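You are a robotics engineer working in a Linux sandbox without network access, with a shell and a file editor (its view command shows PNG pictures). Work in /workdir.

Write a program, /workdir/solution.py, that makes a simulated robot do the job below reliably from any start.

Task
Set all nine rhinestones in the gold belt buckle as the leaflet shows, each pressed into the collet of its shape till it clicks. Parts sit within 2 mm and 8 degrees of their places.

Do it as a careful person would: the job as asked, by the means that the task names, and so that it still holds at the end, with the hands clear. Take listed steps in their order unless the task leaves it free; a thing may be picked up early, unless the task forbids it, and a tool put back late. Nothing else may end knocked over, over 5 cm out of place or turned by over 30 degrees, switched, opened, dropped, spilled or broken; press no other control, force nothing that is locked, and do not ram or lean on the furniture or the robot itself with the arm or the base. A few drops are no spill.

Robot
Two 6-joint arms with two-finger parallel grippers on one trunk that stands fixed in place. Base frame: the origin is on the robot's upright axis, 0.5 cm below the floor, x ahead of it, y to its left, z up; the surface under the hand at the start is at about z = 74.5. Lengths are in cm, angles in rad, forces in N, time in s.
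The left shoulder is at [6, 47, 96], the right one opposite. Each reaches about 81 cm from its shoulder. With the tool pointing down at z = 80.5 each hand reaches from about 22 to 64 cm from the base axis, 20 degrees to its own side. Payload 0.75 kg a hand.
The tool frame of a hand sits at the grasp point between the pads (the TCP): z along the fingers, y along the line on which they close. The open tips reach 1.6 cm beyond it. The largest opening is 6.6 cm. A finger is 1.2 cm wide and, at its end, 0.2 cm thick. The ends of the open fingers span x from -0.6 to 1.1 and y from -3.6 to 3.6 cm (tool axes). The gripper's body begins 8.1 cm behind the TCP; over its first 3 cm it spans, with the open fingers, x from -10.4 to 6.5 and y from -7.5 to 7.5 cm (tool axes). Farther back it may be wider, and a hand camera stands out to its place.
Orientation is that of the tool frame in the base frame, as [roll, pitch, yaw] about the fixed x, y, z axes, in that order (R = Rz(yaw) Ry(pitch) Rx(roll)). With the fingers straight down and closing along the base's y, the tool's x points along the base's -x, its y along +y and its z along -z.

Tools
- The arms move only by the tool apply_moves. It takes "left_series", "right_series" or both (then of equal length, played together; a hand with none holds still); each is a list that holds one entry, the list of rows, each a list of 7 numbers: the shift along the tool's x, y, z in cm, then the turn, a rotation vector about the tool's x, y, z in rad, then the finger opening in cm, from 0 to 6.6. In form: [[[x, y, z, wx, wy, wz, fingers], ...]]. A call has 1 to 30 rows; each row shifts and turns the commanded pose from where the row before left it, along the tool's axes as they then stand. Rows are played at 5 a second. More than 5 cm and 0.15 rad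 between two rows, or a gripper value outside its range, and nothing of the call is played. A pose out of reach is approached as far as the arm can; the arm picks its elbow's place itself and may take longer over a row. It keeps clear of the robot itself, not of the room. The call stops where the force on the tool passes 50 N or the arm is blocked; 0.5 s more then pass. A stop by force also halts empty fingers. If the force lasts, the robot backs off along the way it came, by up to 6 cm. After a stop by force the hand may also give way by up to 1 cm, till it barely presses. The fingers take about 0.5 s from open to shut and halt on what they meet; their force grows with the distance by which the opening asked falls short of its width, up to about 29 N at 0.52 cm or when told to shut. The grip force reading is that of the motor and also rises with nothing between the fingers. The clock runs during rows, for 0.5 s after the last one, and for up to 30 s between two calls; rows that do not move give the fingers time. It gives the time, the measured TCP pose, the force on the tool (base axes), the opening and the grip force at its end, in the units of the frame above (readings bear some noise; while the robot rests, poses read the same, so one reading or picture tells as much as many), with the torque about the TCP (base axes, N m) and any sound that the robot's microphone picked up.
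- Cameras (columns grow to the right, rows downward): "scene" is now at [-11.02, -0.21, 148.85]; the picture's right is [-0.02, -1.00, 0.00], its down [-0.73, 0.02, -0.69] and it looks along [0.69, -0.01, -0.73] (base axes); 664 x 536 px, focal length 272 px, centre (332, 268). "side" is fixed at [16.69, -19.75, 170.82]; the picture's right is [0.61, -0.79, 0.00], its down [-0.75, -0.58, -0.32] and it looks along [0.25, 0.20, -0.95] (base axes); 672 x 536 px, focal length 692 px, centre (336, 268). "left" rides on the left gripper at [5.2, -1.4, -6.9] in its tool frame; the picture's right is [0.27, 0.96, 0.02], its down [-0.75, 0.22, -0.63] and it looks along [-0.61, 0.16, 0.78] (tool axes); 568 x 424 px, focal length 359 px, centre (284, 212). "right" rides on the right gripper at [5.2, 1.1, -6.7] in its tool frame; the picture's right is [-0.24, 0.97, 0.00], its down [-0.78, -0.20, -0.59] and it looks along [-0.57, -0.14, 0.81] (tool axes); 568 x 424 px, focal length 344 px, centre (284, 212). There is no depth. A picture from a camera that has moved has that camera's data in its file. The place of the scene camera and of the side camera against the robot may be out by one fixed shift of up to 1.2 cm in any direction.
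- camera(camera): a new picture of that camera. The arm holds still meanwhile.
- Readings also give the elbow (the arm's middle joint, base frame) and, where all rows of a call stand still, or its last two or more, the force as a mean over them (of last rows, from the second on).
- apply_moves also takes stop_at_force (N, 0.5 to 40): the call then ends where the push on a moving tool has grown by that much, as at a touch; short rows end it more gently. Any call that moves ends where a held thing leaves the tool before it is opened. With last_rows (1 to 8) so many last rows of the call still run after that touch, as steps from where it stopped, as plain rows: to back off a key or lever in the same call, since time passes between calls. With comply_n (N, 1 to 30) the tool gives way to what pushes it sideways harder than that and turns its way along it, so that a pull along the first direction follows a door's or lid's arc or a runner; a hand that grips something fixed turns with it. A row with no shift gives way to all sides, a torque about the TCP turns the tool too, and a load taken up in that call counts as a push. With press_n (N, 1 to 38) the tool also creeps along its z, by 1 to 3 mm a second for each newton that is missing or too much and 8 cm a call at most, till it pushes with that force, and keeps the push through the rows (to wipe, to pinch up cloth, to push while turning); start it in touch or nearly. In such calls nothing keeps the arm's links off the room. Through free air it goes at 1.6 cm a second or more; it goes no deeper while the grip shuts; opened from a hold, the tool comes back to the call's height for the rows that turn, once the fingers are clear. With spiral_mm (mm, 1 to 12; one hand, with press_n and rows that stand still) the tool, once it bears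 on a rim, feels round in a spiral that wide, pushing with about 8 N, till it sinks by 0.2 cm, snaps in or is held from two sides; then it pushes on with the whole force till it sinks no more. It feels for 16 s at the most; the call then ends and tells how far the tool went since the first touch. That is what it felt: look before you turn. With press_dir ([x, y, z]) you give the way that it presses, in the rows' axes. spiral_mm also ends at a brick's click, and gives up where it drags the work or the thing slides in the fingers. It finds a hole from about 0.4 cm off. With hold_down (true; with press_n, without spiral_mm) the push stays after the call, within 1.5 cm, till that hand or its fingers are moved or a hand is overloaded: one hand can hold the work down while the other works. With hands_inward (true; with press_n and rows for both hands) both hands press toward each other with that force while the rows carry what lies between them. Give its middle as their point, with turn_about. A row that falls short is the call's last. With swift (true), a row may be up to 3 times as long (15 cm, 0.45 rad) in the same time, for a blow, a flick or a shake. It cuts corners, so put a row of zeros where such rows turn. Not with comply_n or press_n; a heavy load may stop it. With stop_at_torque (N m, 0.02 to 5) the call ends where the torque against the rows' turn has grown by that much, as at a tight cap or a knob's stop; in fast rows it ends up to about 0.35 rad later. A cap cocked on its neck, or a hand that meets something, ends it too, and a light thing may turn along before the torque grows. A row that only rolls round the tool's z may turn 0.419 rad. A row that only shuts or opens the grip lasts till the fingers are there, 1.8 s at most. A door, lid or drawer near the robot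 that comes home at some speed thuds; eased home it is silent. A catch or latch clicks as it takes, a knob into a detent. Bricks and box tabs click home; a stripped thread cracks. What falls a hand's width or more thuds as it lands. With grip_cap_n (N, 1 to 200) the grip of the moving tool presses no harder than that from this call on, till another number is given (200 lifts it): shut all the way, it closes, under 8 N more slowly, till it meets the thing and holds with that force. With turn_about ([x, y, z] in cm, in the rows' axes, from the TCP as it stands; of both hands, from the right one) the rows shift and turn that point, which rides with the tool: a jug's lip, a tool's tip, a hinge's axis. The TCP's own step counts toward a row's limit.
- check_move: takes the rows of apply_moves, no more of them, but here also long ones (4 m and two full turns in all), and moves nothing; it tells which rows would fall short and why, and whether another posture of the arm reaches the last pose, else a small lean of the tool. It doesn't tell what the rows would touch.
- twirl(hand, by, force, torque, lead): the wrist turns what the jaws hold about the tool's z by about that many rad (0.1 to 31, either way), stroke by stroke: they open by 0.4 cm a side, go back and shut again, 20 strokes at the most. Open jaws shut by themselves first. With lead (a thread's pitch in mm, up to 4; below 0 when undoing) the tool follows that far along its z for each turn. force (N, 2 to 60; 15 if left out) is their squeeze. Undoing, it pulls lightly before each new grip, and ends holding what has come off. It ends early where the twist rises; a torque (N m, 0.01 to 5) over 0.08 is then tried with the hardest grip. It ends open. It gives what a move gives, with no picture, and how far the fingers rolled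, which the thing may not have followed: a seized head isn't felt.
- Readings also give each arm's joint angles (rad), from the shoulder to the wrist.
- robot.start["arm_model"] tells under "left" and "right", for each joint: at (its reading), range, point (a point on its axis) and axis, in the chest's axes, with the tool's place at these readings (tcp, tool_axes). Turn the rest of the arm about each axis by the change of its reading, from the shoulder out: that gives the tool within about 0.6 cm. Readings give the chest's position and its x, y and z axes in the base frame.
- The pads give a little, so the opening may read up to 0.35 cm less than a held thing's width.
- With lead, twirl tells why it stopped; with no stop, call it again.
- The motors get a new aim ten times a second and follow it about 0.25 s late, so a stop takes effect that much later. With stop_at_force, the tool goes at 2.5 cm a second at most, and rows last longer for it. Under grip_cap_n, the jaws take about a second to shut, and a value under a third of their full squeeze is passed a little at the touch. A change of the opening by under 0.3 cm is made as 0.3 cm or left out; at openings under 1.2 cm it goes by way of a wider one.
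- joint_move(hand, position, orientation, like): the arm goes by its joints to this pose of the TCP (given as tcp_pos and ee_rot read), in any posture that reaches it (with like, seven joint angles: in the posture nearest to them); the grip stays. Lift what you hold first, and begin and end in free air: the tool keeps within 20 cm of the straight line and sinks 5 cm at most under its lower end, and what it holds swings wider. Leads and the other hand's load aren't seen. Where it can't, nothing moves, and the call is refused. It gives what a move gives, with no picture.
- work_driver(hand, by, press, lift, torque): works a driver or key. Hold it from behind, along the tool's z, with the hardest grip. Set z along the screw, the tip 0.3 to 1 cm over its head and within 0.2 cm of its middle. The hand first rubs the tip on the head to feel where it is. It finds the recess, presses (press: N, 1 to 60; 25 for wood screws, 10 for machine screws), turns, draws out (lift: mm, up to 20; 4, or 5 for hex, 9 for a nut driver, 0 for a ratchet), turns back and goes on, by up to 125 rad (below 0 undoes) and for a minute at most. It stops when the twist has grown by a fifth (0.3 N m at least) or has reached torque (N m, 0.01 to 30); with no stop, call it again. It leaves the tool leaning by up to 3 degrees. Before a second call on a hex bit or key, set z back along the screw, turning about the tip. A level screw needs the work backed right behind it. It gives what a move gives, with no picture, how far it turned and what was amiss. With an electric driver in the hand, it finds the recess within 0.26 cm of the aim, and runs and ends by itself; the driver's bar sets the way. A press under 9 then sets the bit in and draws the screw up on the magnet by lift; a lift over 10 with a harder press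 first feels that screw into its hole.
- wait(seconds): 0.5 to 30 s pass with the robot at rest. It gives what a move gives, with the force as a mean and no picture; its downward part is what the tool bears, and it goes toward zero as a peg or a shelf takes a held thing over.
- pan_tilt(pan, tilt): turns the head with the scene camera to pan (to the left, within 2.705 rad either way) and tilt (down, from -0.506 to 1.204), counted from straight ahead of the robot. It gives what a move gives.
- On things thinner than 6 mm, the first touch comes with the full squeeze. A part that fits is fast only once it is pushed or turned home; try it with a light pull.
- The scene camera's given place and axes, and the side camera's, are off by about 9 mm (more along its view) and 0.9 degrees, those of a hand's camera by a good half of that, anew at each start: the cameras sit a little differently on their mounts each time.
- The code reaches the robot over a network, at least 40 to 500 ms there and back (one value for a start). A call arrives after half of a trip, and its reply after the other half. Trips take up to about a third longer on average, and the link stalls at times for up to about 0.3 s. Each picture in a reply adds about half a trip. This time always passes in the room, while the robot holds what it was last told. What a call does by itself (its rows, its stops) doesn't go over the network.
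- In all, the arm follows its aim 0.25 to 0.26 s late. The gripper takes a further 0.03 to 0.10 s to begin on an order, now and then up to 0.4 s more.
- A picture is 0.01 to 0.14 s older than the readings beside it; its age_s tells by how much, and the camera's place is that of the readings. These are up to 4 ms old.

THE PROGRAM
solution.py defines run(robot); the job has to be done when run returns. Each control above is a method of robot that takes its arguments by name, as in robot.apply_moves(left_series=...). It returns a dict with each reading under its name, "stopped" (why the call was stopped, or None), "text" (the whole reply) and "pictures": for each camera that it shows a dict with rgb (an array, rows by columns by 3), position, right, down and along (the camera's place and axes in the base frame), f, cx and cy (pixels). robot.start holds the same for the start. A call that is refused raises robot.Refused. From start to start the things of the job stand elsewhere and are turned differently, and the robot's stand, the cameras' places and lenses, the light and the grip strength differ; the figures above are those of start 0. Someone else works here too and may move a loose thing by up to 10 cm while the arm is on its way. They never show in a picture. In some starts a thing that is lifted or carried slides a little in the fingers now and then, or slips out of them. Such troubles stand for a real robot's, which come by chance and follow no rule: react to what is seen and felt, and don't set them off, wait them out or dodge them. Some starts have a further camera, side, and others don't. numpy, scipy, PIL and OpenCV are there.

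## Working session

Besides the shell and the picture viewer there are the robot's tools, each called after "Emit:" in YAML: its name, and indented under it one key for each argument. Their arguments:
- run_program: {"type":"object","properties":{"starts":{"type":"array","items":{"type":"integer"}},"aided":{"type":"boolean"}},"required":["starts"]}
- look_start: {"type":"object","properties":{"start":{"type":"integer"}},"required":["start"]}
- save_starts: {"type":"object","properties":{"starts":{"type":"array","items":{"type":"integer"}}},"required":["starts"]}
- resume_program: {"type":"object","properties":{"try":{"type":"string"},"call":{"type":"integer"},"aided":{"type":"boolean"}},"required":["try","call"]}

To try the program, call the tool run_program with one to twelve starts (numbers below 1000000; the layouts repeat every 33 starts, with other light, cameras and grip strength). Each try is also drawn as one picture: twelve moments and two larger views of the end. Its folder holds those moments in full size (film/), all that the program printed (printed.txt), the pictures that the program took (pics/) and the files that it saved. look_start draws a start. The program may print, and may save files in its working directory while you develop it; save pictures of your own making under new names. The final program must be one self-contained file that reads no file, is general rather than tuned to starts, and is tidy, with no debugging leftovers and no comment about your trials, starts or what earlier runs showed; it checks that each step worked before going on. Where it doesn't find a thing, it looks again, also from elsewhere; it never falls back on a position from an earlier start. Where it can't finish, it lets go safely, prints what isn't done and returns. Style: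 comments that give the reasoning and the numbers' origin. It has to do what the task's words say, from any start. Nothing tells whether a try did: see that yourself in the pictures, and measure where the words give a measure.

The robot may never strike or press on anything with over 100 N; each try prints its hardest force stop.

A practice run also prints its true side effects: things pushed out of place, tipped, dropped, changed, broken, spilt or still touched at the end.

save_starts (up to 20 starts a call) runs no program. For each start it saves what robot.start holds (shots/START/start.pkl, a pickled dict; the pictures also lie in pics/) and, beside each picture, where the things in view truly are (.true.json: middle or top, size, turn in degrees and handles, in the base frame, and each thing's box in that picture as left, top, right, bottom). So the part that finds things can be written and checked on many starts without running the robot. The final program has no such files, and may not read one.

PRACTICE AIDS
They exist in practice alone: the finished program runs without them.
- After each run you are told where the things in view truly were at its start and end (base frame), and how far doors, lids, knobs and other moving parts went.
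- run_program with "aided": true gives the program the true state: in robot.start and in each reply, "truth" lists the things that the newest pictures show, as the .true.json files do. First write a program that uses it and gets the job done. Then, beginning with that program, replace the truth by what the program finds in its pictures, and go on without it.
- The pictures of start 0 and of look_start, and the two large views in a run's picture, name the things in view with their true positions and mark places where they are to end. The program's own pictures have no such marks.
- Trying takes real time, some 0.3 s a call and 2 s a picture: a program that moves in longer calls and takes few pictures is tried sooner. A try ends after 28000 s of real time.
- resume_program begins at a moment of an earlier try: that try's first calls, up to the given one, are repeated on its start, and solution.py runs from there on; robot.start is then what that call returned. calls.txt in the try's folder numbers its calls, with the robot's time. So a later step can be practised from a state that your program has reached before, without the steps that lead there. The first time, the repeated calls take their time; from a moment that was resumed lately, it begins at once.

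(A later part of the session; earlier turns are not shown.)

Emit:
run_program:
  starts: [17,37,39,42,43,46,49,69,73,80]
  aided: true

```text
start 17: the program ran to its end; ended at 1298 s after 538 calls; force stops 0; side effects: none; picture: runs/021_start17/film.png
truly, at the start (base frame, cm): oblong red rhinestone middle [33.3, 3.5, 75.4], turned -26.0 degrees; square green rhinestone middle [35.2, -26.0, 75.4], turned -29.0 degrees; square green rhinestone middle [58.2, 10.4, 75.4], turned -162.0 degrees; pointed purple rhinestone middle [33.0, -1.8, 75.4], turned 130.0 degrees; pointed purple rhinestone middle [29.3, 15.6, 75.4], turned 29.0 degrees; round pink rhinestone middle [57.7, 20.9, 75.4], turned 33.0 degrees; round pink rhinestone middle [40.4, -22.7, 76.4], turned -15.0 degrees; round pink rhinestone middle [53.3, -21.7, 75.4], turned -125.0 degrees; round pink rhinestone middle [39.1, -2.1, 75.4], turned -169.0 degrees; stone board middle [40.3, -18.3, 75.3], turned -88.0 degrees; stone board middle [45.4, 19.8, 75.3], turned -83.0 degrees; gold belt buckle middle [49.7, 1.2, 77.6], turned -83.0 degrees; faceted pink bead middle [43.6, -37.7, 76.6], turned -76.0 degrees; gold spacer bead middle [48.4, -36.5, 76.3], turned -76.0 degrees; red barrel bead middle [53.2, -35.2, 76.8], turned -76.0 degrees; round cream bead middle [44.9, -42.7, 76.5], turned -76.0 degrees
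truly, at the end (base frame, cm): oblong red rhinestone middle [49.7, 1.1, 78.2], turned 98.0 degrees; square green rhinestone middle [50.2, -2.5, 78.2], turned -83.0 degrees; square green rhinestone middle [49.3, 4.7, 78.2], turned 97.0 degrees; pointed purple rhinestone middle [48.9, 7.9, 78.2], turned 99.0 degrees; pointed purple rhinestone middle [50.6, -5.6, 78.2], turned -83.0 degrees; round pink rhinestone middle [46.7, -1.4, 78.2], turned 8.0 degrees; round pink rhinestone middle [52.8, 3.6, 78.2], turned -143.0 degrees; round pink rhinestone middle [53.3, -0.5, 78.2], turned -173.0 degrees; round pink rhinestone middle [46.2, 2.7, 78.2], turned -144.0 degrees; faceted pink bead middle [43.6, -37.7, 76.6], turned -76.0 degrees; round cream bead middle [44.9, -42.7, 76.5], turned -76.0 degrees; gold spacer bead middle [48.4, -36.5, 76.3], turned -76.0 degrees; gold spacer bead middle [49.7, -41.5, 76.3], turned -76.0 degrees; bead board middle [49.1, -39.0, 75.3], turned -76.0 degrees; red barrel bead middle [53.2, -35.2, 76.8], turned -76.0 degrees; faceted blue bead middle [54.5, -40.2, 76.6], turned -76.0 degrees

start 37: the program ran to its end; ended at 4875 s after 2488 calls; force stops 4, the hardest at 54 N; side effects: none; picture: runs/021_start37/film.png
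truly, at the start (base frame, cm): oblong red rhinestone middle [36.8, 22.7, 74.5], turned -144.0 degrees; square green rhinestone middle [47.3, -17.2, 75.5], turned -1.0 degrees; square green rhinestone middle [40.3, 9.4, 74.5], turned -8.0 degrees; pointed purple rhinestone middle [54.1, -3.6, 74.5], turned -66.0 degrees; pointed purple rhinestone middle [32.3, 14.4, 74.5], turned 105.0 degrees; round pink rhinestone middle [59.2, 5.1, 74.5], turned 35.0 degrees; round pink rhinestone middle [46.1, 23.7, 75.5], turned -130.0 degrees; round pink rhinestone middle [55.9, 27.7, 75.5], turned 81.0 degrees; round pink rhinestone middle [54.9, -23.7, 74.5], turned -127.0 degrees; stone board middle [49.6, 25.6, 74.4], turned -78.0 degrees; stone board middle [47.6, -13.3, 74.4], turned -98.0 degrees; gold belt buckle middle [49.7, 7.3, 76.6], turned -89.0 degrees; red barrel bead middle [43.9, -26.4, 76.0], turned -42.0 degrees; gold spacer bead middle [40.6, -30.1, 75.4], turned -42.0 degrees; faceted blue bead middle [47.7, -29.9, 75.7], turned -42.0 degrees; faceted pink bead middle [37.2, -33.8, 75.7], turned -42.0 degrees
truly, at the end (base frame, cm): oblong red rhinestone middle [36.9, 19.3, 74.8], turned -91.0 degrees; square green rhinestone middle [37.0, 22.7, 74.8], turned -91.0 degrees; square green rhinestone middle [36.8, 15.8, 74.8], turned 178.0 degrees; pointed purple rhinestone middle [48.7, 1.1, 76.9], turned -98.0 degrees; pointed purple rhinestone middle [34.4, 5.7, 74.5], turned 103.0 degrees; round pink rhinestone middle [46.7, 9.8, 76.9], turned 16.0 degrees; round pink rhinestone middle [46.1, 5.9, 76.9], turned -36.0 degrees; round pink rhinestone middle [39.0, 9.2, 74.5], turned -12.0 degrees; round pink rhinestone middle [35.4, 11.3, 74.7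], turned -148.0 degrees; faceted pink bead middle [37.2, -33.8, 75.7], turned -42.0 degrees; round cream bead middle [41.0, -37.3, 75.6], turned -42.0 degrees; gold spacer bead middle [40.6, -30.1, 75.4], turned -42.0 degrees; bare gold stem middle [48.8, -50.7, 83.4], turned -89.0 degrees; gold spacer bead middle [44.4, -33.6, 75.4], turned -42.0 degrees; bead board middle [42.5, -31.8, 74.4], turned -42.0 degrees; red barrel bead middle [43.9, -26.4, 76.0], turned -42.0 degrees
Setback: the fingers didn't shut on the stone alone
Setback: the round pink stone didn't click
Setback: the round pink stone didn't click
Setback: the fingers didn't shut on the stone alone
Setback: the round pink stone didn't click
Setback: the fingers didn't shut on the stone alone
Setback: the fingers didn't shut on the stone alone
Setback: the fingers didn't shut on the stone alone
Setback: the fingers didn't shut on the stone alone
Setback: the pointed purple stone didn't click
Setback: the pointed purple stone didn't click
Setback: the pointed purple stone didn't click
Setback: something lies on the pointed purple stone's collet
Setback: something lies on the pointed purple stone's collet
Setback: the fingers didn't shut on the stone alone
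Setback: the pointed purple stone didn't click
Setback: something lies on the pointed purple stone's collet
Setback: something lies on the pointed purple stone's collet
Setback: the pointed purple stone didn't click
Setback: the pointed purple stone didn't click
Setback: the pointed purple stone didn't click
Setback: the pointed purple stone didn't click
Setback: something lies on the pointed purple stone's collet
Setback: something lies on the pointed purple stone's collet
Setback: the fingers didn't shut on the stone alone
Setback: the fingers didn't shut on the stone alone
Setback: the fingers didn't shut on the stone alone
Setback: the left arm stopped: stopped in row 4 (left hand): the held thing left the tool; the commanded pose is now the measured one
Setback: the fingers didn't shut on the stone alone
Setback: the round pink stone didn't click
Setback: the fingers didn't shut on the stone alone
Setback: the round pink stone didn't click
Setback: the fingers didn't shut on the stone alone
Setback: the left arm stopped: stopped in row 3 (left hand): the force on the tool passed its limit at 54 N (the readings are from after the stop); the commanded pose is now the measured one
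Setback: the round pink stone didn't click
Setback: the left arm stopped: stopped in row 21 (left hand): the held thing left the tool; the commanded pose is now the measured one
Setback: the left arm stopped: stopped in row 3 (left hand): the force on the tool passed its limit at 50 N (the readings are from after the stop); the commanded pose is now the measured one
Setback: the round pink stone didn't click
Setback: the fingers didn't shut on the stone alone
Not done: 1 of the pointed purple stones
Not done: 4 of the round pink stones

start 39: the program ran to its end; ended at 1501 s after 650 calls; force stops 0; side effects: none; picture: runs/021_start39/film.png
truly, at the start (base frame, cm): oblong red rhinestone middle [38.9, -11.8, 74.1], turned 120.0 degrees; square green rhinestone middle [39.6, -1.1, 74.1], turned -134.0 degrees; square green rhinestone middle [46.0, 24.7, 74.1], turned 33.0 degrees; pointed purple rhinestone middle [35.5, -6.2, 74.1], turned -13.0 degrees; pointed purple rhinestone middle [34.0, 3.6, 74.1], turned -20.0 degrees; round pink rhinestone middle [58.8, -8.9, 74.1], turned 1.0 degrees; round pink rhinestone middle [50.3, -16.7, 75.0], turned 101.0 degrees; round pink rhinestone middle [37.7, 6.8, 74.1], turned 9.0 degrees; round pink rhinestone middle [57.1, 6.3, 74.1], turned -98.0 degrees; stone board middle [46.5, 16.7, 73.9], turned -87.0 degrees; gold belt buckle middle [48.8, -1.3, 76.2], turned -84.0 degrees; stone board middle [50.0, -21.6, 73.9], turned -85.0 degrees; red barrel bead middle [46.2, -36.6, 75.5], turned -34.0 degrees
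truly, at the end (base frame, cm): oblong red rhinestone middle [48.8, -1.4, 76.7], turned -84.0 degrees; square green rhinestone middle [48.4, 2.1, 76.7], turned -83.0 degrees; square green rhinestone middle [49.2, -4.9, 76.7], turned 96.0 degrees; pointed purple rhinestone middle [49.5, -7.9, 76.7], turned -84.0 degrees; pointed purple rhinestone middle [48.1, 5.2, 76.7], turned -84.0 degrees; round pink rhinestone middle [45.8, -3.7, 76.7], turned 6.0 degrees; round pink rhinestone middle [51.8, 1.0, 76.7], turned 29.0 degrees; round pink rhinestone middle [52.2, -3.0, 76.7], turned 28.0 degrees; round pink rhinestone middle [45.4, 0.3, 76.7], turned -173.0 degrees; faceted pink bead middle [40.9, -44.5, 75.2], turned -34.0 degrees; gold spacer bead middle [43.5, -40.6, 74.8], turned -34.0 degrees; round cream bead middle [45.0, -47.3, 75.1], turned -34.0 degrees; red barrel bead middle [46.2, -36.6, 75.5], turned -34.0 degrees; bead board middle [45.6, -41.9, 73.9], turned -34.0 degrees; gold spacer bead middle [47.7, -43.3, 74.8], turned -34.0 degrees; faceted blue bead middle [50.3, -39.3, 75.2], turned -34.0 degrees
Left out a view: there is no view of the place
Setback: the pointed purple stone didn't click
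Setback: the round pink stone didn't click
Setback: the round pink stone didn't click

start 42: the program ran to its end; ended at 1440 s after 588 calls; force stops 0; side effects: none; picture: runs/021_start42/film.png
truly, at the start (base frame, cm): oblong red rhinestone middle [30.1, 18.3, 73.7], turned -151.0 degrees; square green rhinestone middle [30.7, -5.7, 73.7], turned -179.0 degrees; square green rhinestone middle [53.2, 14.1, 73.7], turned -131.0 degrees; pointed purple rhinestone middle [44.9, 36.0, 74.7], turned 77.0 degrees; pointed purple rhinestone middle [34.6, -6.6, 74.7], turned -116.0 degrees; round pink rhinestone middle [37.8, -12.9, 74.7], turned -4.0 degrees; round pink rhinestone middle [56.3, -1.8, 73.7], turned -31.0 degrees; round pink rhinestone middle [31.7, 11.2, 73.7], turned 47.0 degrees; round pink rhinestone middle [56.9, -7.1, 73.7], turned -131.0 degrees; stone board middle [42.6, -7.3, 73.6], turned 100.0 degrees; red barrel bead middle [50.1, -23.0, 75.0], turned -47.0 degrees; gold spacer bead middle [46.8, -26.2, 74.4], turned -47.0 degrees; faceted pink bead middle [43.4, -29.4, 74.8], turned -47.0 degrees; bead board middle [48.4, -28.0, 73.6], turned -47.0 degrees; faceted blue bead middle [53.5, -26.6, 74.8], turned -47.0 degrees; gold spacer bead middle [50.1, -29.8, 74.4], turned -47.0 degrees
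truly, at the end (base frame, cm): oblong red rhinestone middle [43.5, 10.9, 76.4], turned 103.0 degrees; square green rhinestone middle [44.3, 7.4, 76.4], turned -77.0 degrees; square green rhinestone middle [42.7, 14.4, 76.4], turned -167.0 degrees; pointed purple rhinestone middle [45.0, 4.4, 76.4], turned -78.0 degrees; pointed purple rhinestone middle [42.0, 17.4, 76.4], turned -77.0 degrees; round pink rhinestone middle [46.2, 13.6, 76.4], turned 43.0 degrees; round pink rhinestone middle [40.7, 8.2, 76.4], turned -16.0 degrees; round pink rhinestone middle [39.8, 12.2, 76.4], turned -17.0 degrees; round pink rhinestone middle [47.1, 9.7, 76.4], turned -77.0 degrees; stone board middle [40.0, 33.1, 73.6], turned 118.0 degrees; faceted pink bead middle [43.4, -29.4, 74.8], turned -47.0 degrees; round cream bead middle [46.7, -32.9, 74.7], turned -47.0 degrees; bare gold stem middle [54.5, -46.1, 82.7], turned -77.0 degrees; gold spacer bead middle [46.8, -26.2, 74.4], turned -47.0 degrees; cream pearl stud middle [44.3, 63.0, 75.4], turned -43.0 degrees; gold spacer bead middle [50.1, -29.8, 74.4], turned -47.0 degrees
Setback: the round pink stone doesn't show from the side

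start 43: the program ran to its end; ended at 1228 s after 563 calls; force stops 0; side effects: none; picture: runs/021_start43/film.png
truly, at the start (base frame, cm): oblong red rhinestone middle [46.6, 19.8, 74.8], turned 65.0 degrees; square green rhinestone middle [59.1, 0.0, 73.8], turned -138.0 degrees; square green rhinestone middle [60.2, 11.0, 74.8], turned 52.0 degrees; pointed purple rhinestone middle [56.3, -12.2, 73.8], turned 71.0 degrees; pointed purple rhinestone middle [35.3, -7.3, 73.8], turned -127.0 degrees; round pink rhinestone middle [35.5, -2.5, 73.8], turned 131.0 degrees; round pink rhinestone middle [57.0, -23.4, 73.8], turned -20.0 degrees; round pink rhinestone middle [31.8, -10.6, 73.8], turned 85.0 degrees; round pink rhinestone middle [35.3, 3.3, 73.8], turned -66.0 degrees; gold belt buckle middle [48.7, -6.0, 75.9], turned -96.0 degrees; stone board middle [42.7, -27.3, 73.6], turned -118.0 degrees; stone board middle [52.5, 15.7, 73.6], turned -94.0 degrees; leaflet middle [72.7, -13.0, 86.3], turned -90.0 degrees; faceted pink bead middle [43.3, -47.3, 74.8], turned -136.0 degrees
truly, at the end (base frame, cm): oblong red rhinestone middle [48.6, -6.0, 76.5], turned 84.0 degrees; square green rhinestone middle [48.3, -9.6, 76.5], turned 174.0 degrees; square green rhinestone middle [49.0, -2.3, 76.5], turned 84.0 degrees; pointed purple rhinestone middle [48.0, -12.7, 76.5], turned -95.0 degrees; pointed purple rhinestone middle [49.3, 0.8, 76.5], turned -96.0 degrees; round pink rhinestone middle [52.2, -4.3, 76.5], turned 54.0 degrees; round pink rhinestone middle [51.8, -8.4, 76.5], turned 24.0 degrees; round pink rhinestone middle [45.1, -7.7, 76.5], turned 53.0 degrees; round pink rhinestone middle [45.5, -3.6, 76.5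], turned -108.0 degrees; round cream bead middle [39.8, -50.7, 74.7], turned -136.0 degrees; faceted pink bead middle [43.3, -47.3, 74.8], turned -136.0 degrees; gold spacer bead middle [43.1, -54.0, 74.5], turned -136.0 degrees; gold spacer bead middle [46.6, -50.6, 74.5], turned -136.0 degrees; bead board middle [44.8, -52.3, 73.6], turned -136.0 degrees; bare gold stem middle [40.2, -63.4, 82.5], turned -96.0 degrees; stone board middle [42.7, -27.3, 73.6], turned -118.0 degrees

start 46: the program ran to its end; ended at 1048 s after 476 calls; force stops 0; side effects: none; picture: runs/021_start46/film.png
truly, at the start (base frame, cm): oblong red rhinestone middle [50.8, 24.0, 73.8], turned -69.0 degrees; square green rhinestone middle [43.5, 15.1, 73.8], turned 130.0 degrees; square green rhinestone middle [24.2, 2.1, 73.8], turned -171.0 degrees; pointed purple rhinestone middle [67.2, -18.7, 73.8], turned 148.0 degrees; pointed purple rhinestone middle [30.0, 5.4, 73.8], turned 70.0 degrees; round pink rhinestone middle [39.6, 22.8, 74.8], turned 48.0 degrees; round pink rhinestone middle [43.9, -12.1, 74.8], turned -152.0 degrees; round pink rhinestone middle [34.2, 9.0, 73.8], turned 54.0 degrees; round pink rhinestone middle [25.4, -4.0, 73.8], turned -180.0 degrees; stone board middle [36.9, 22.1, 73.7], turned -69.0 degrees; gold belt buckle middle [44.9, 4.0, 75.9], turned -75.0 degrees; stone board middle [47.5, -16.6, 73.7], turned -89.0 degrees; red barrel bead middle [56.5, -29.2, 75.1], turned -24.0 degrees; gold spacer bead middle [54.6, -33.6, 74.5], turned -24.0 degrees; leaflet middle [69.5, 12.4, 86.3], turned -71.0 degrees; faceted pink bead middle [52.7, -37.9, 74.9], turned -24.0 degrees
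truly, at the end (base frame, cm): oblong red rhinestone middle [44.8, 4.0, 76.5], turned -75.0 degrees; square green rhinestone middle [43.9, 7.5, 76.5], turned 15.0 degrees; square green rhinestone middle [45.8, 0.5, 76.5], turned 15.0 degrees; pointed purple rhinestone middle [46.5, -2.5, 76.5], turned 104.0 degrees; pointed purple rhinestone middle [43.1, 10.5, 76.5], turned -75.0 degrees; round pink rhinestone middle [47.5, 6.8, 76.5], turned 73.0 degrees; round pink rhinestone middle [48.5, 2.9, 76.5], turned -45.0 degrees; round pink rhinestone middle [41.1, 5.1, 76.5], turned 52.0 degrees; round pink rhinestone middle [42.2, 1.2, 76.5], turned 24.0 degrees; stone board middle [36.9, 22.1, 73.7], turned -69.0 degrees; faceted pink bead middle [52.7, -37.9, 74.9], turned -24.0 degrees; gold spacer bead middle [54.6, -33.6, 74.5], turned -24.0 degrees; round cream bead middle [57.2, -39.9, 74.8], turned -24.0 degrees; bare gold stem middle [58.0, -52.6, 81.8], turned -75.0 degrees; bead board middle [56.9, -34.6, 73.6], turned -24.0 degrees; red barrel bead middle [56.5, -29.2, 75.1], turned -24.0 degrees
Left out a view: there is no view of the place
Setback: the round pink stone isn't where it was

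start 49: the program ran to its end; ended at 1448 s after 583 calls; force stops 0; side effects: none; picture: runs/021_start49/film.png
truly, at the start (base frame, cm): oblong red rhinestone middle [36.0, 4.0, 74.3], turned -167.0 degrees; square green rhinestone middle [39.7, -9.9, 74.3], turned -71.0 degrees; square green rhinestone middle [41.7, -2.0, 74.3], turned -125.0 degrees; pointed purple rhinestone middle [55.9, 14.3, 74.3], turned -53.0 degrees; pointed purple rhinestone middle [34.5, -11.8, 74.3], turned 101.0 degrees; round pink rhinestone middle [58.3, -0.6, 74.3], turned 129.0 degrees; round pink rhinestone middle [37.2, -2.6, 74.3], turned 34.0 degrees; round pink rhinestone middle [55.2, -13.9, 75.3], turned -139.0 degrees; round pink rhinestone middle [36.4, -6.7, 74.3], turned 116.0 degrees; gold belt buckle middle [49.2, 3.8, 76.5], turned -81.0 degrees; stone board middle [46.2, 23.5, 74.1], turned -35.0 degrees; faceted pink bead middle [44.5, -36.2, 75.4], turned -116.0 degrees; stone board middle [51.5, -14.7, 74.1], turned -86.0 degrees; round cream bead middle [42.3, -40.9, 75.3], turned -116.0 degrees; gold spacer bead middle [49.0, -38.4, 75.1], turned -116.0 degrees; bead board middle [47.9, -40.7, 74.1], turned -116.0 degrees
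truly, at the end (base frame, cm): oblong red rhinestone middle [49.2, 3.8, 77.0], turned 99.0 degrees; square green rhinestone middle [49.8, 0.2, 77.0], turned 9.0 degrees; square green rhinestone middle [48.6, 7.4, 77.0], turned 99.0 degrees; pointed purple rhinestone middle [48.1, 10.5, 77.0], turned -81.0 degrees; pointed purple rhinestone middle [50.4, -2.9, 77.0], turned -82.0 degrees; round pink rhinestone middle [45.6, 5.3, 77.0], turned 130.0 degrees; round pink rhinestone middle [46.3, 1.2, 77.0], turned 11.0 degrees; round pink rhinestone middle [52.9, 2.3, 77.0], turned -52.0 degrees; round pink rhinestone middle [52.2, 6.4, 77.0], turned 159.0 degrees; round cream bead middle [42.3, -40.9, 75.3], turned -116.0 degrees; gold spacer bead middle [46.8, -43.1, 75.1], turned -116.0 degrees; bead board middle [47.9, -40.7, 74.1], turned -116.0 degrees; faceted blue bead middle [51.3, -45.2, 75.4], turned -116.0 degrees; red barrel bead middle [53.5, -40.5, 75.7], turned -116.0 degrees; stone board middle [46.2, 23.5, 74.1], turned -35.0 degrees; bare gold stem middle [56.6, -53.8, 82.5], turned -81.0 degrees
Setback: the left arm stopped: stopped in row 5 (left hand): the held thing left the tool; the commanded pose is now the measured one

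start 69: the program ran to its end; ended at 1264 s after 558 calls; force stops 0; side effects: none; picture: runs/021_start69/film.png
truly, at the start (base frame, cm): oblong red rhinestone middle [39.9, 11.7, 73.8], turned -74.0 degrees; square green rhinestone middle [62.7, -21.3, 73.8], turned -163.0 degrees; square green rhinestone middle [37.5, -6.1, 73.8], turned -159.0 degrees; pointed purple rhinestone middle [60.1, 0.5, 73.8], turned -18.0 degrees; pointed purple rhinestone middle [41.5, 6.2, 73.8], turned 17.0 degrees; round pink rhinestone middle [37.4, 0.2, 73.8], turned 1.0 degrees; round pink rhinestone middle [53.5, -12.9, 74.9], turned -164.0 degrees; round pink rhinestone middle [44.7, -26.2, 73.8], turned -158.0 degrees; round pink rhinestone middle [31.2, -5.6, 73.8], turned -30.0 degrees; stone board middle [55.0, -15.0, 73.7], turned -84.0 degrees; faceted pink bead middle [43.8, -38.7, 74.9], turned -130.0 degrees; gold belt buckle middle [50.3, 2.1, 75.9], turned -84.0 degrees; round cream bead middle [40.5, -42.5, 74.8], turned -130.0 degrees; gold spacer bead middle [47.5, -41.8, 74.6], turned -130.0 degrees; bead board middle [45.8, -43.7, 73.7], turned -130.0 degrees; gold spacer bead middle [44.2, -45.6, 74.6], turned -130.0 degrees
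truly, at the end (base frame, cm): oblong red rhinestone middle [50.3, 2.2, 76.5], turned -83.0 degrees; square green rhinestone middle [49.9, 5.7, 76.5], turned 6.0 degrees; square green rhinestone middle [50.7, -1.4, 76.5], turned -84.0 degrees; pointed purple rhinestone middle [51.1, -4.4, 76.5], turned -84.0 degrees; pointed purple rhinestone middle [49.6, 8.8, 76.5], turned -83.0 degrees; round pink rhinestone middle [46.9, 3.8, 76.5], turned -23.0 degrees; round pink rhinestone middle [47.3, -0.2, 76.5], turned -85.0 degrees; round pink rhinestone middle [53.8, 0.5, 76.5], turned -53.0 degrees; round pink rhinestone middle [53.4, 4.6, 76.5], turned 33.0 degrees; round cream bead middle [40.5, -42.5, 74.8], turned -130.0 degrees; faceted pink bead middle [43.8, -38.7, 74.9], turned -130.0 degrees; gold spacer bead middle [44.2, -45.6, 74.6], turned -130.0 degrees; gold spacer bead middle [47.5, -41.8, 74.6], turned -130.0 degrees; bead board middle [45.8, -43.7, 73.7], turned -130.0 degrees; faceted blue bead middle [47.9, -48.7, 74.9], turned -130.0 degrees; red barrel bead middle [51.2, -44.9, 75.2], turned -130.0 degrees
Setback: the fingers didn't shut on the stone alone
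Setback: the pointed purple stone isn't where it was

start 73: the program ran to its end; ended at 1231 s after 567 calls; force stops 0; side effects: none; picture: runs/021_start73/film.png
truly, at the start (base frame, cm): oblong red rhinestone middle [47.2, 38.5, 74.4], turned -120.0 degrees; square green rhinestone middle [35.7, 0.1, 74.4], turned 59.0 degrees; square green rhinestone middle [47.3, -7.3, 75.3], turned -62.0 degrees; pointed purple rhinestone middle [52.5, -13.6, 74.4], turned -167.0 degrees; pointed purple rhinestone middle [40.8, -6.7, 75.3], turned -85.0 degrees; round pink rhinestone middle [27.2, 13.9, 74.4], turned 25.0 degrees; round pink rhinestone middle [44.4, 27.4, 74.4], turned 3.0 degrees; round pink rhinestone middle [30.0, 23.2, 75.3], turned -159.0 degrees; round pink rhinestone middle [33.5, -17.8, 74.4], turned 114.0 degrees; stone board middle [46.7, -8.0, 74.2], turned 100.0 degrees; gold belt buckle middle [43.7, 11.4, 76.5], turned -79.0 degrees; red barrel bead middle [44.8, -27.4, 75.8], turned -51.0 degrees; stone board middle [33.5, 27.4, 74.2], turned 106.0 degrees; gold spacer bead middle [40.9, -30.5, 75.2], turned -51.0 degrees; faceted pink bead middle [37.1, -33.7, 75.6], turned -51.0 degrees; bead board middle [42.6, -32.5, 74.3], turned -51.0 degrees
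truly, at the end (base frame, cm): oblong red rhinestone middle [43.6, 11.5, 77.0], turned -79.0 degrees; square green rhinestone middle [43.0, 14.9, 77.0], turned 100.0 degrees; square green rhinestone middle [44.3, 8.0, 77.0], turned 11.0 degrees; pointed purple rhinestone middle [42.4, 17.9, 77.0], turned 100.0 degrees; pointed purple rhinestone middle [44.8, 5.0, 77.0], turned -80.0 degrees; round pink rhinestone middle [46.5, 14.0, 77.0], turned -142.0 degrees; round pink rhinestone middle [40.1, 12.8, 77.0], turned 10.0 degrees; round pink rhinestone middle [40.8, 8.9, 77.0], turned 161.0 degrees; round pink rhinestone middle [47.2, 10.1, 77.0], turned -111.0 degrees; faceted pink bead middle [37.1, -33.7, 75.6], turned -51.0 degrees; round cream bead middle [40.3, -37.7, 75.4], turned -51.0 degrees; gold spacer bead middle [40.9, -30.5, 75.2], turned -51.0 degrees; gold spacer bead middle [44.2, -34.5, 75.2], turned -51.0 degrees; bead board middle [42.6, -32.5, 74.3], turned -51.0 degrees; stone board middle [33.5, 27.4, 74.2], turned 106.0 degrees; bare gold stem middle [52.6, -45.9, 82.2], turned -79.0 degrees
Setback: the oblong red stone isn't where it was
Setback: the round pink stone doesn't show from the side

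start 80: the program ran to its end; ended at 1283 s after 520 calls; force stops 0; side effects: none; picture: runs/021_start80/film.png
truly, at the start (base frame, cm): oblong red rhinestone middle [51.6, 22.7, 75.1], turned 12.0 degrees; square green rhinestone middle [52.1, -27.6, 74.2], turned 26.0 degrees; square green rhinestone middle [39.9, 4.8, 74.2], turned 176.0 degrees; pointed purple rhinestone middle [60.3, -5.3, 74.2], turned -99.0 degrees; pointed purple rhinestone middle [40.2, 19.0, 75.1], turned -167.0 degrees; round pink rhinestone middle [37.3, 0.7, 74.2], turned 57.0 degrees; round pink rhinestone middle [42.2, 10.3, 74.2], turned -164.0 degrees; round pink rhinestone middle [29.3, 0.3, 74.2], turned 104.0 degrees; round pink rhinestone middle [39.4, -22.5, 74.2], turned 135.0 degrees; stone board middle [50.4, -13.6, 74.1], turned -139.0 degrees; gold belt buckle middle [50.9, 5.8, 76.2], turned -93.0 degrees; stone board middle [45.3, 24.7, 74.1], turned -65.0 degrees; faceted pink bead middle [42.6, -36.2, 75.3], turned -78.0 degrees; gold spacer bead middle [47.3, -35.2, 75.0], turned -78.0 degrees
truly, at the end (base frame, cm): oblong red rhinestone middle [50.8, 5.8, 76.8], turned -93.0 degrees; square green rhinestone middle [50.6, 2.4, 76.8], turned 177.0 degrees; square green rhinestone middle [51.0, 9.3, 76.8], turned 87.0 degrees; pointed purple rhinestone middle [51.2, 12.2, 76.8], turned -93.0 degrees; pointed purple rhinestone middle [50.5, -0.6, 76.8], turned 86.0 degrees; round pink rhinestone middle [47.6, 4.0, 76.8], turned 87.0 degrees; round pink rhinestone middle [47.8, 7.9, 76.8], turned 178.0 degrees; round pink rhinestone middle [54.1, 7.6, 76.8], turned -93.0 degrees; round pink rhinestone middle [53.9, 3.7, 76.8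], turned -94.0 degrees; round cream bead middle [43.6, -41.1, 75.2], turned -78.0 degrees; faceted pink bead middle [42.6, -36.2, 75.3], turned -78.0 degrees; bare gold stem middle [46.2, -52.1, 82.8], turned -93.0 degrees; gold spacer bead middle [48.3, -40.2, 75.0], turned -78.0 degrees; gold spacer bead middle [47.3, -35.2, 75.0], turned -78.0 degrees; bead board middle [47.8, -37.7, 74.1], turned -78.0 degrees; red barrel bead middle [52.0, -34.3, 75.6], turned -78.0 degrees
Setback: the round pink stone isn't where it was
```

```bash
cd /workdir && ls src dev | head -100 && wc -l src/*.py && cat build.sh && ls runs | tail -30
```

```text
dev:
a1.py
a10.py
a11.py
a12.py
a2.py
a3.py
a4.py
a5.py
a6.py
a7.py
a7b.py
a8.py
a9.py
base.py
bm.py
cal.pkl
e1.py
e2.py
e3.py
ed.py
feas.py
feas2.py
feas3.py
hooks.py
kin.py
leaf.png
load.py
m.png
mont.py
scenes0.png
scenes1.png
scenes2.png
src_v1
src_v2
src_v3
state.py
survey.py
t1.py
t10.py
t11.py
t12.py
t13.py
t14.py
t15.py
t16.py
t17.py
t18.py
t19.py
t2.py
t20.py
t21.py
t22.py
t23.py
t3.py
t4.py
t5.py
t6.py
t7.py
t8.py
t9.py
views.pkl
views2.pkl
x_grip.py

src:
00_head.py
10_geometry.py
20_shapes.py
30_picture.py
40_buckle.py
50_stonefit.py
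60_arm.py
70_bench.py
80_job.py
   11 src/00_head.py
  113 src/10_geometry.py
  107 src/20_shapes.py
   76 src/30_picture.py
  126 src/40_buckle.py
  135 src/50_stonefit.py
  272 src/60_arm.py
  303 src/70_bench.py
  496 src/80_job.py
 1639 total
#!/bin/bash
# build.sh [final|extra.py]
cd /workdir
if [ "$1" = final ]; then cat src/*.py | grep -v '#DEV$' > solution.py; else cat src/*.py dev/hooks.py $1 > solution.py; fi
python3 -c "compile(open('solution.py').read(),'solution.py','exec')" && wc -l solution.py
018_start10
018_start11
018_start13
018_start14
018_start15
018_start16
018_start3
018_start4
018_start7
019_start16
020_start1
020_start11
020_start12
020_start17
020_start18
020_start19
020_start2
020_start36
020_start41
020_start5
021_start17
021_start37
021_start39
021_start42
021_start43
021_start46
021_start49
021_start69
021_start73
021_start80
```

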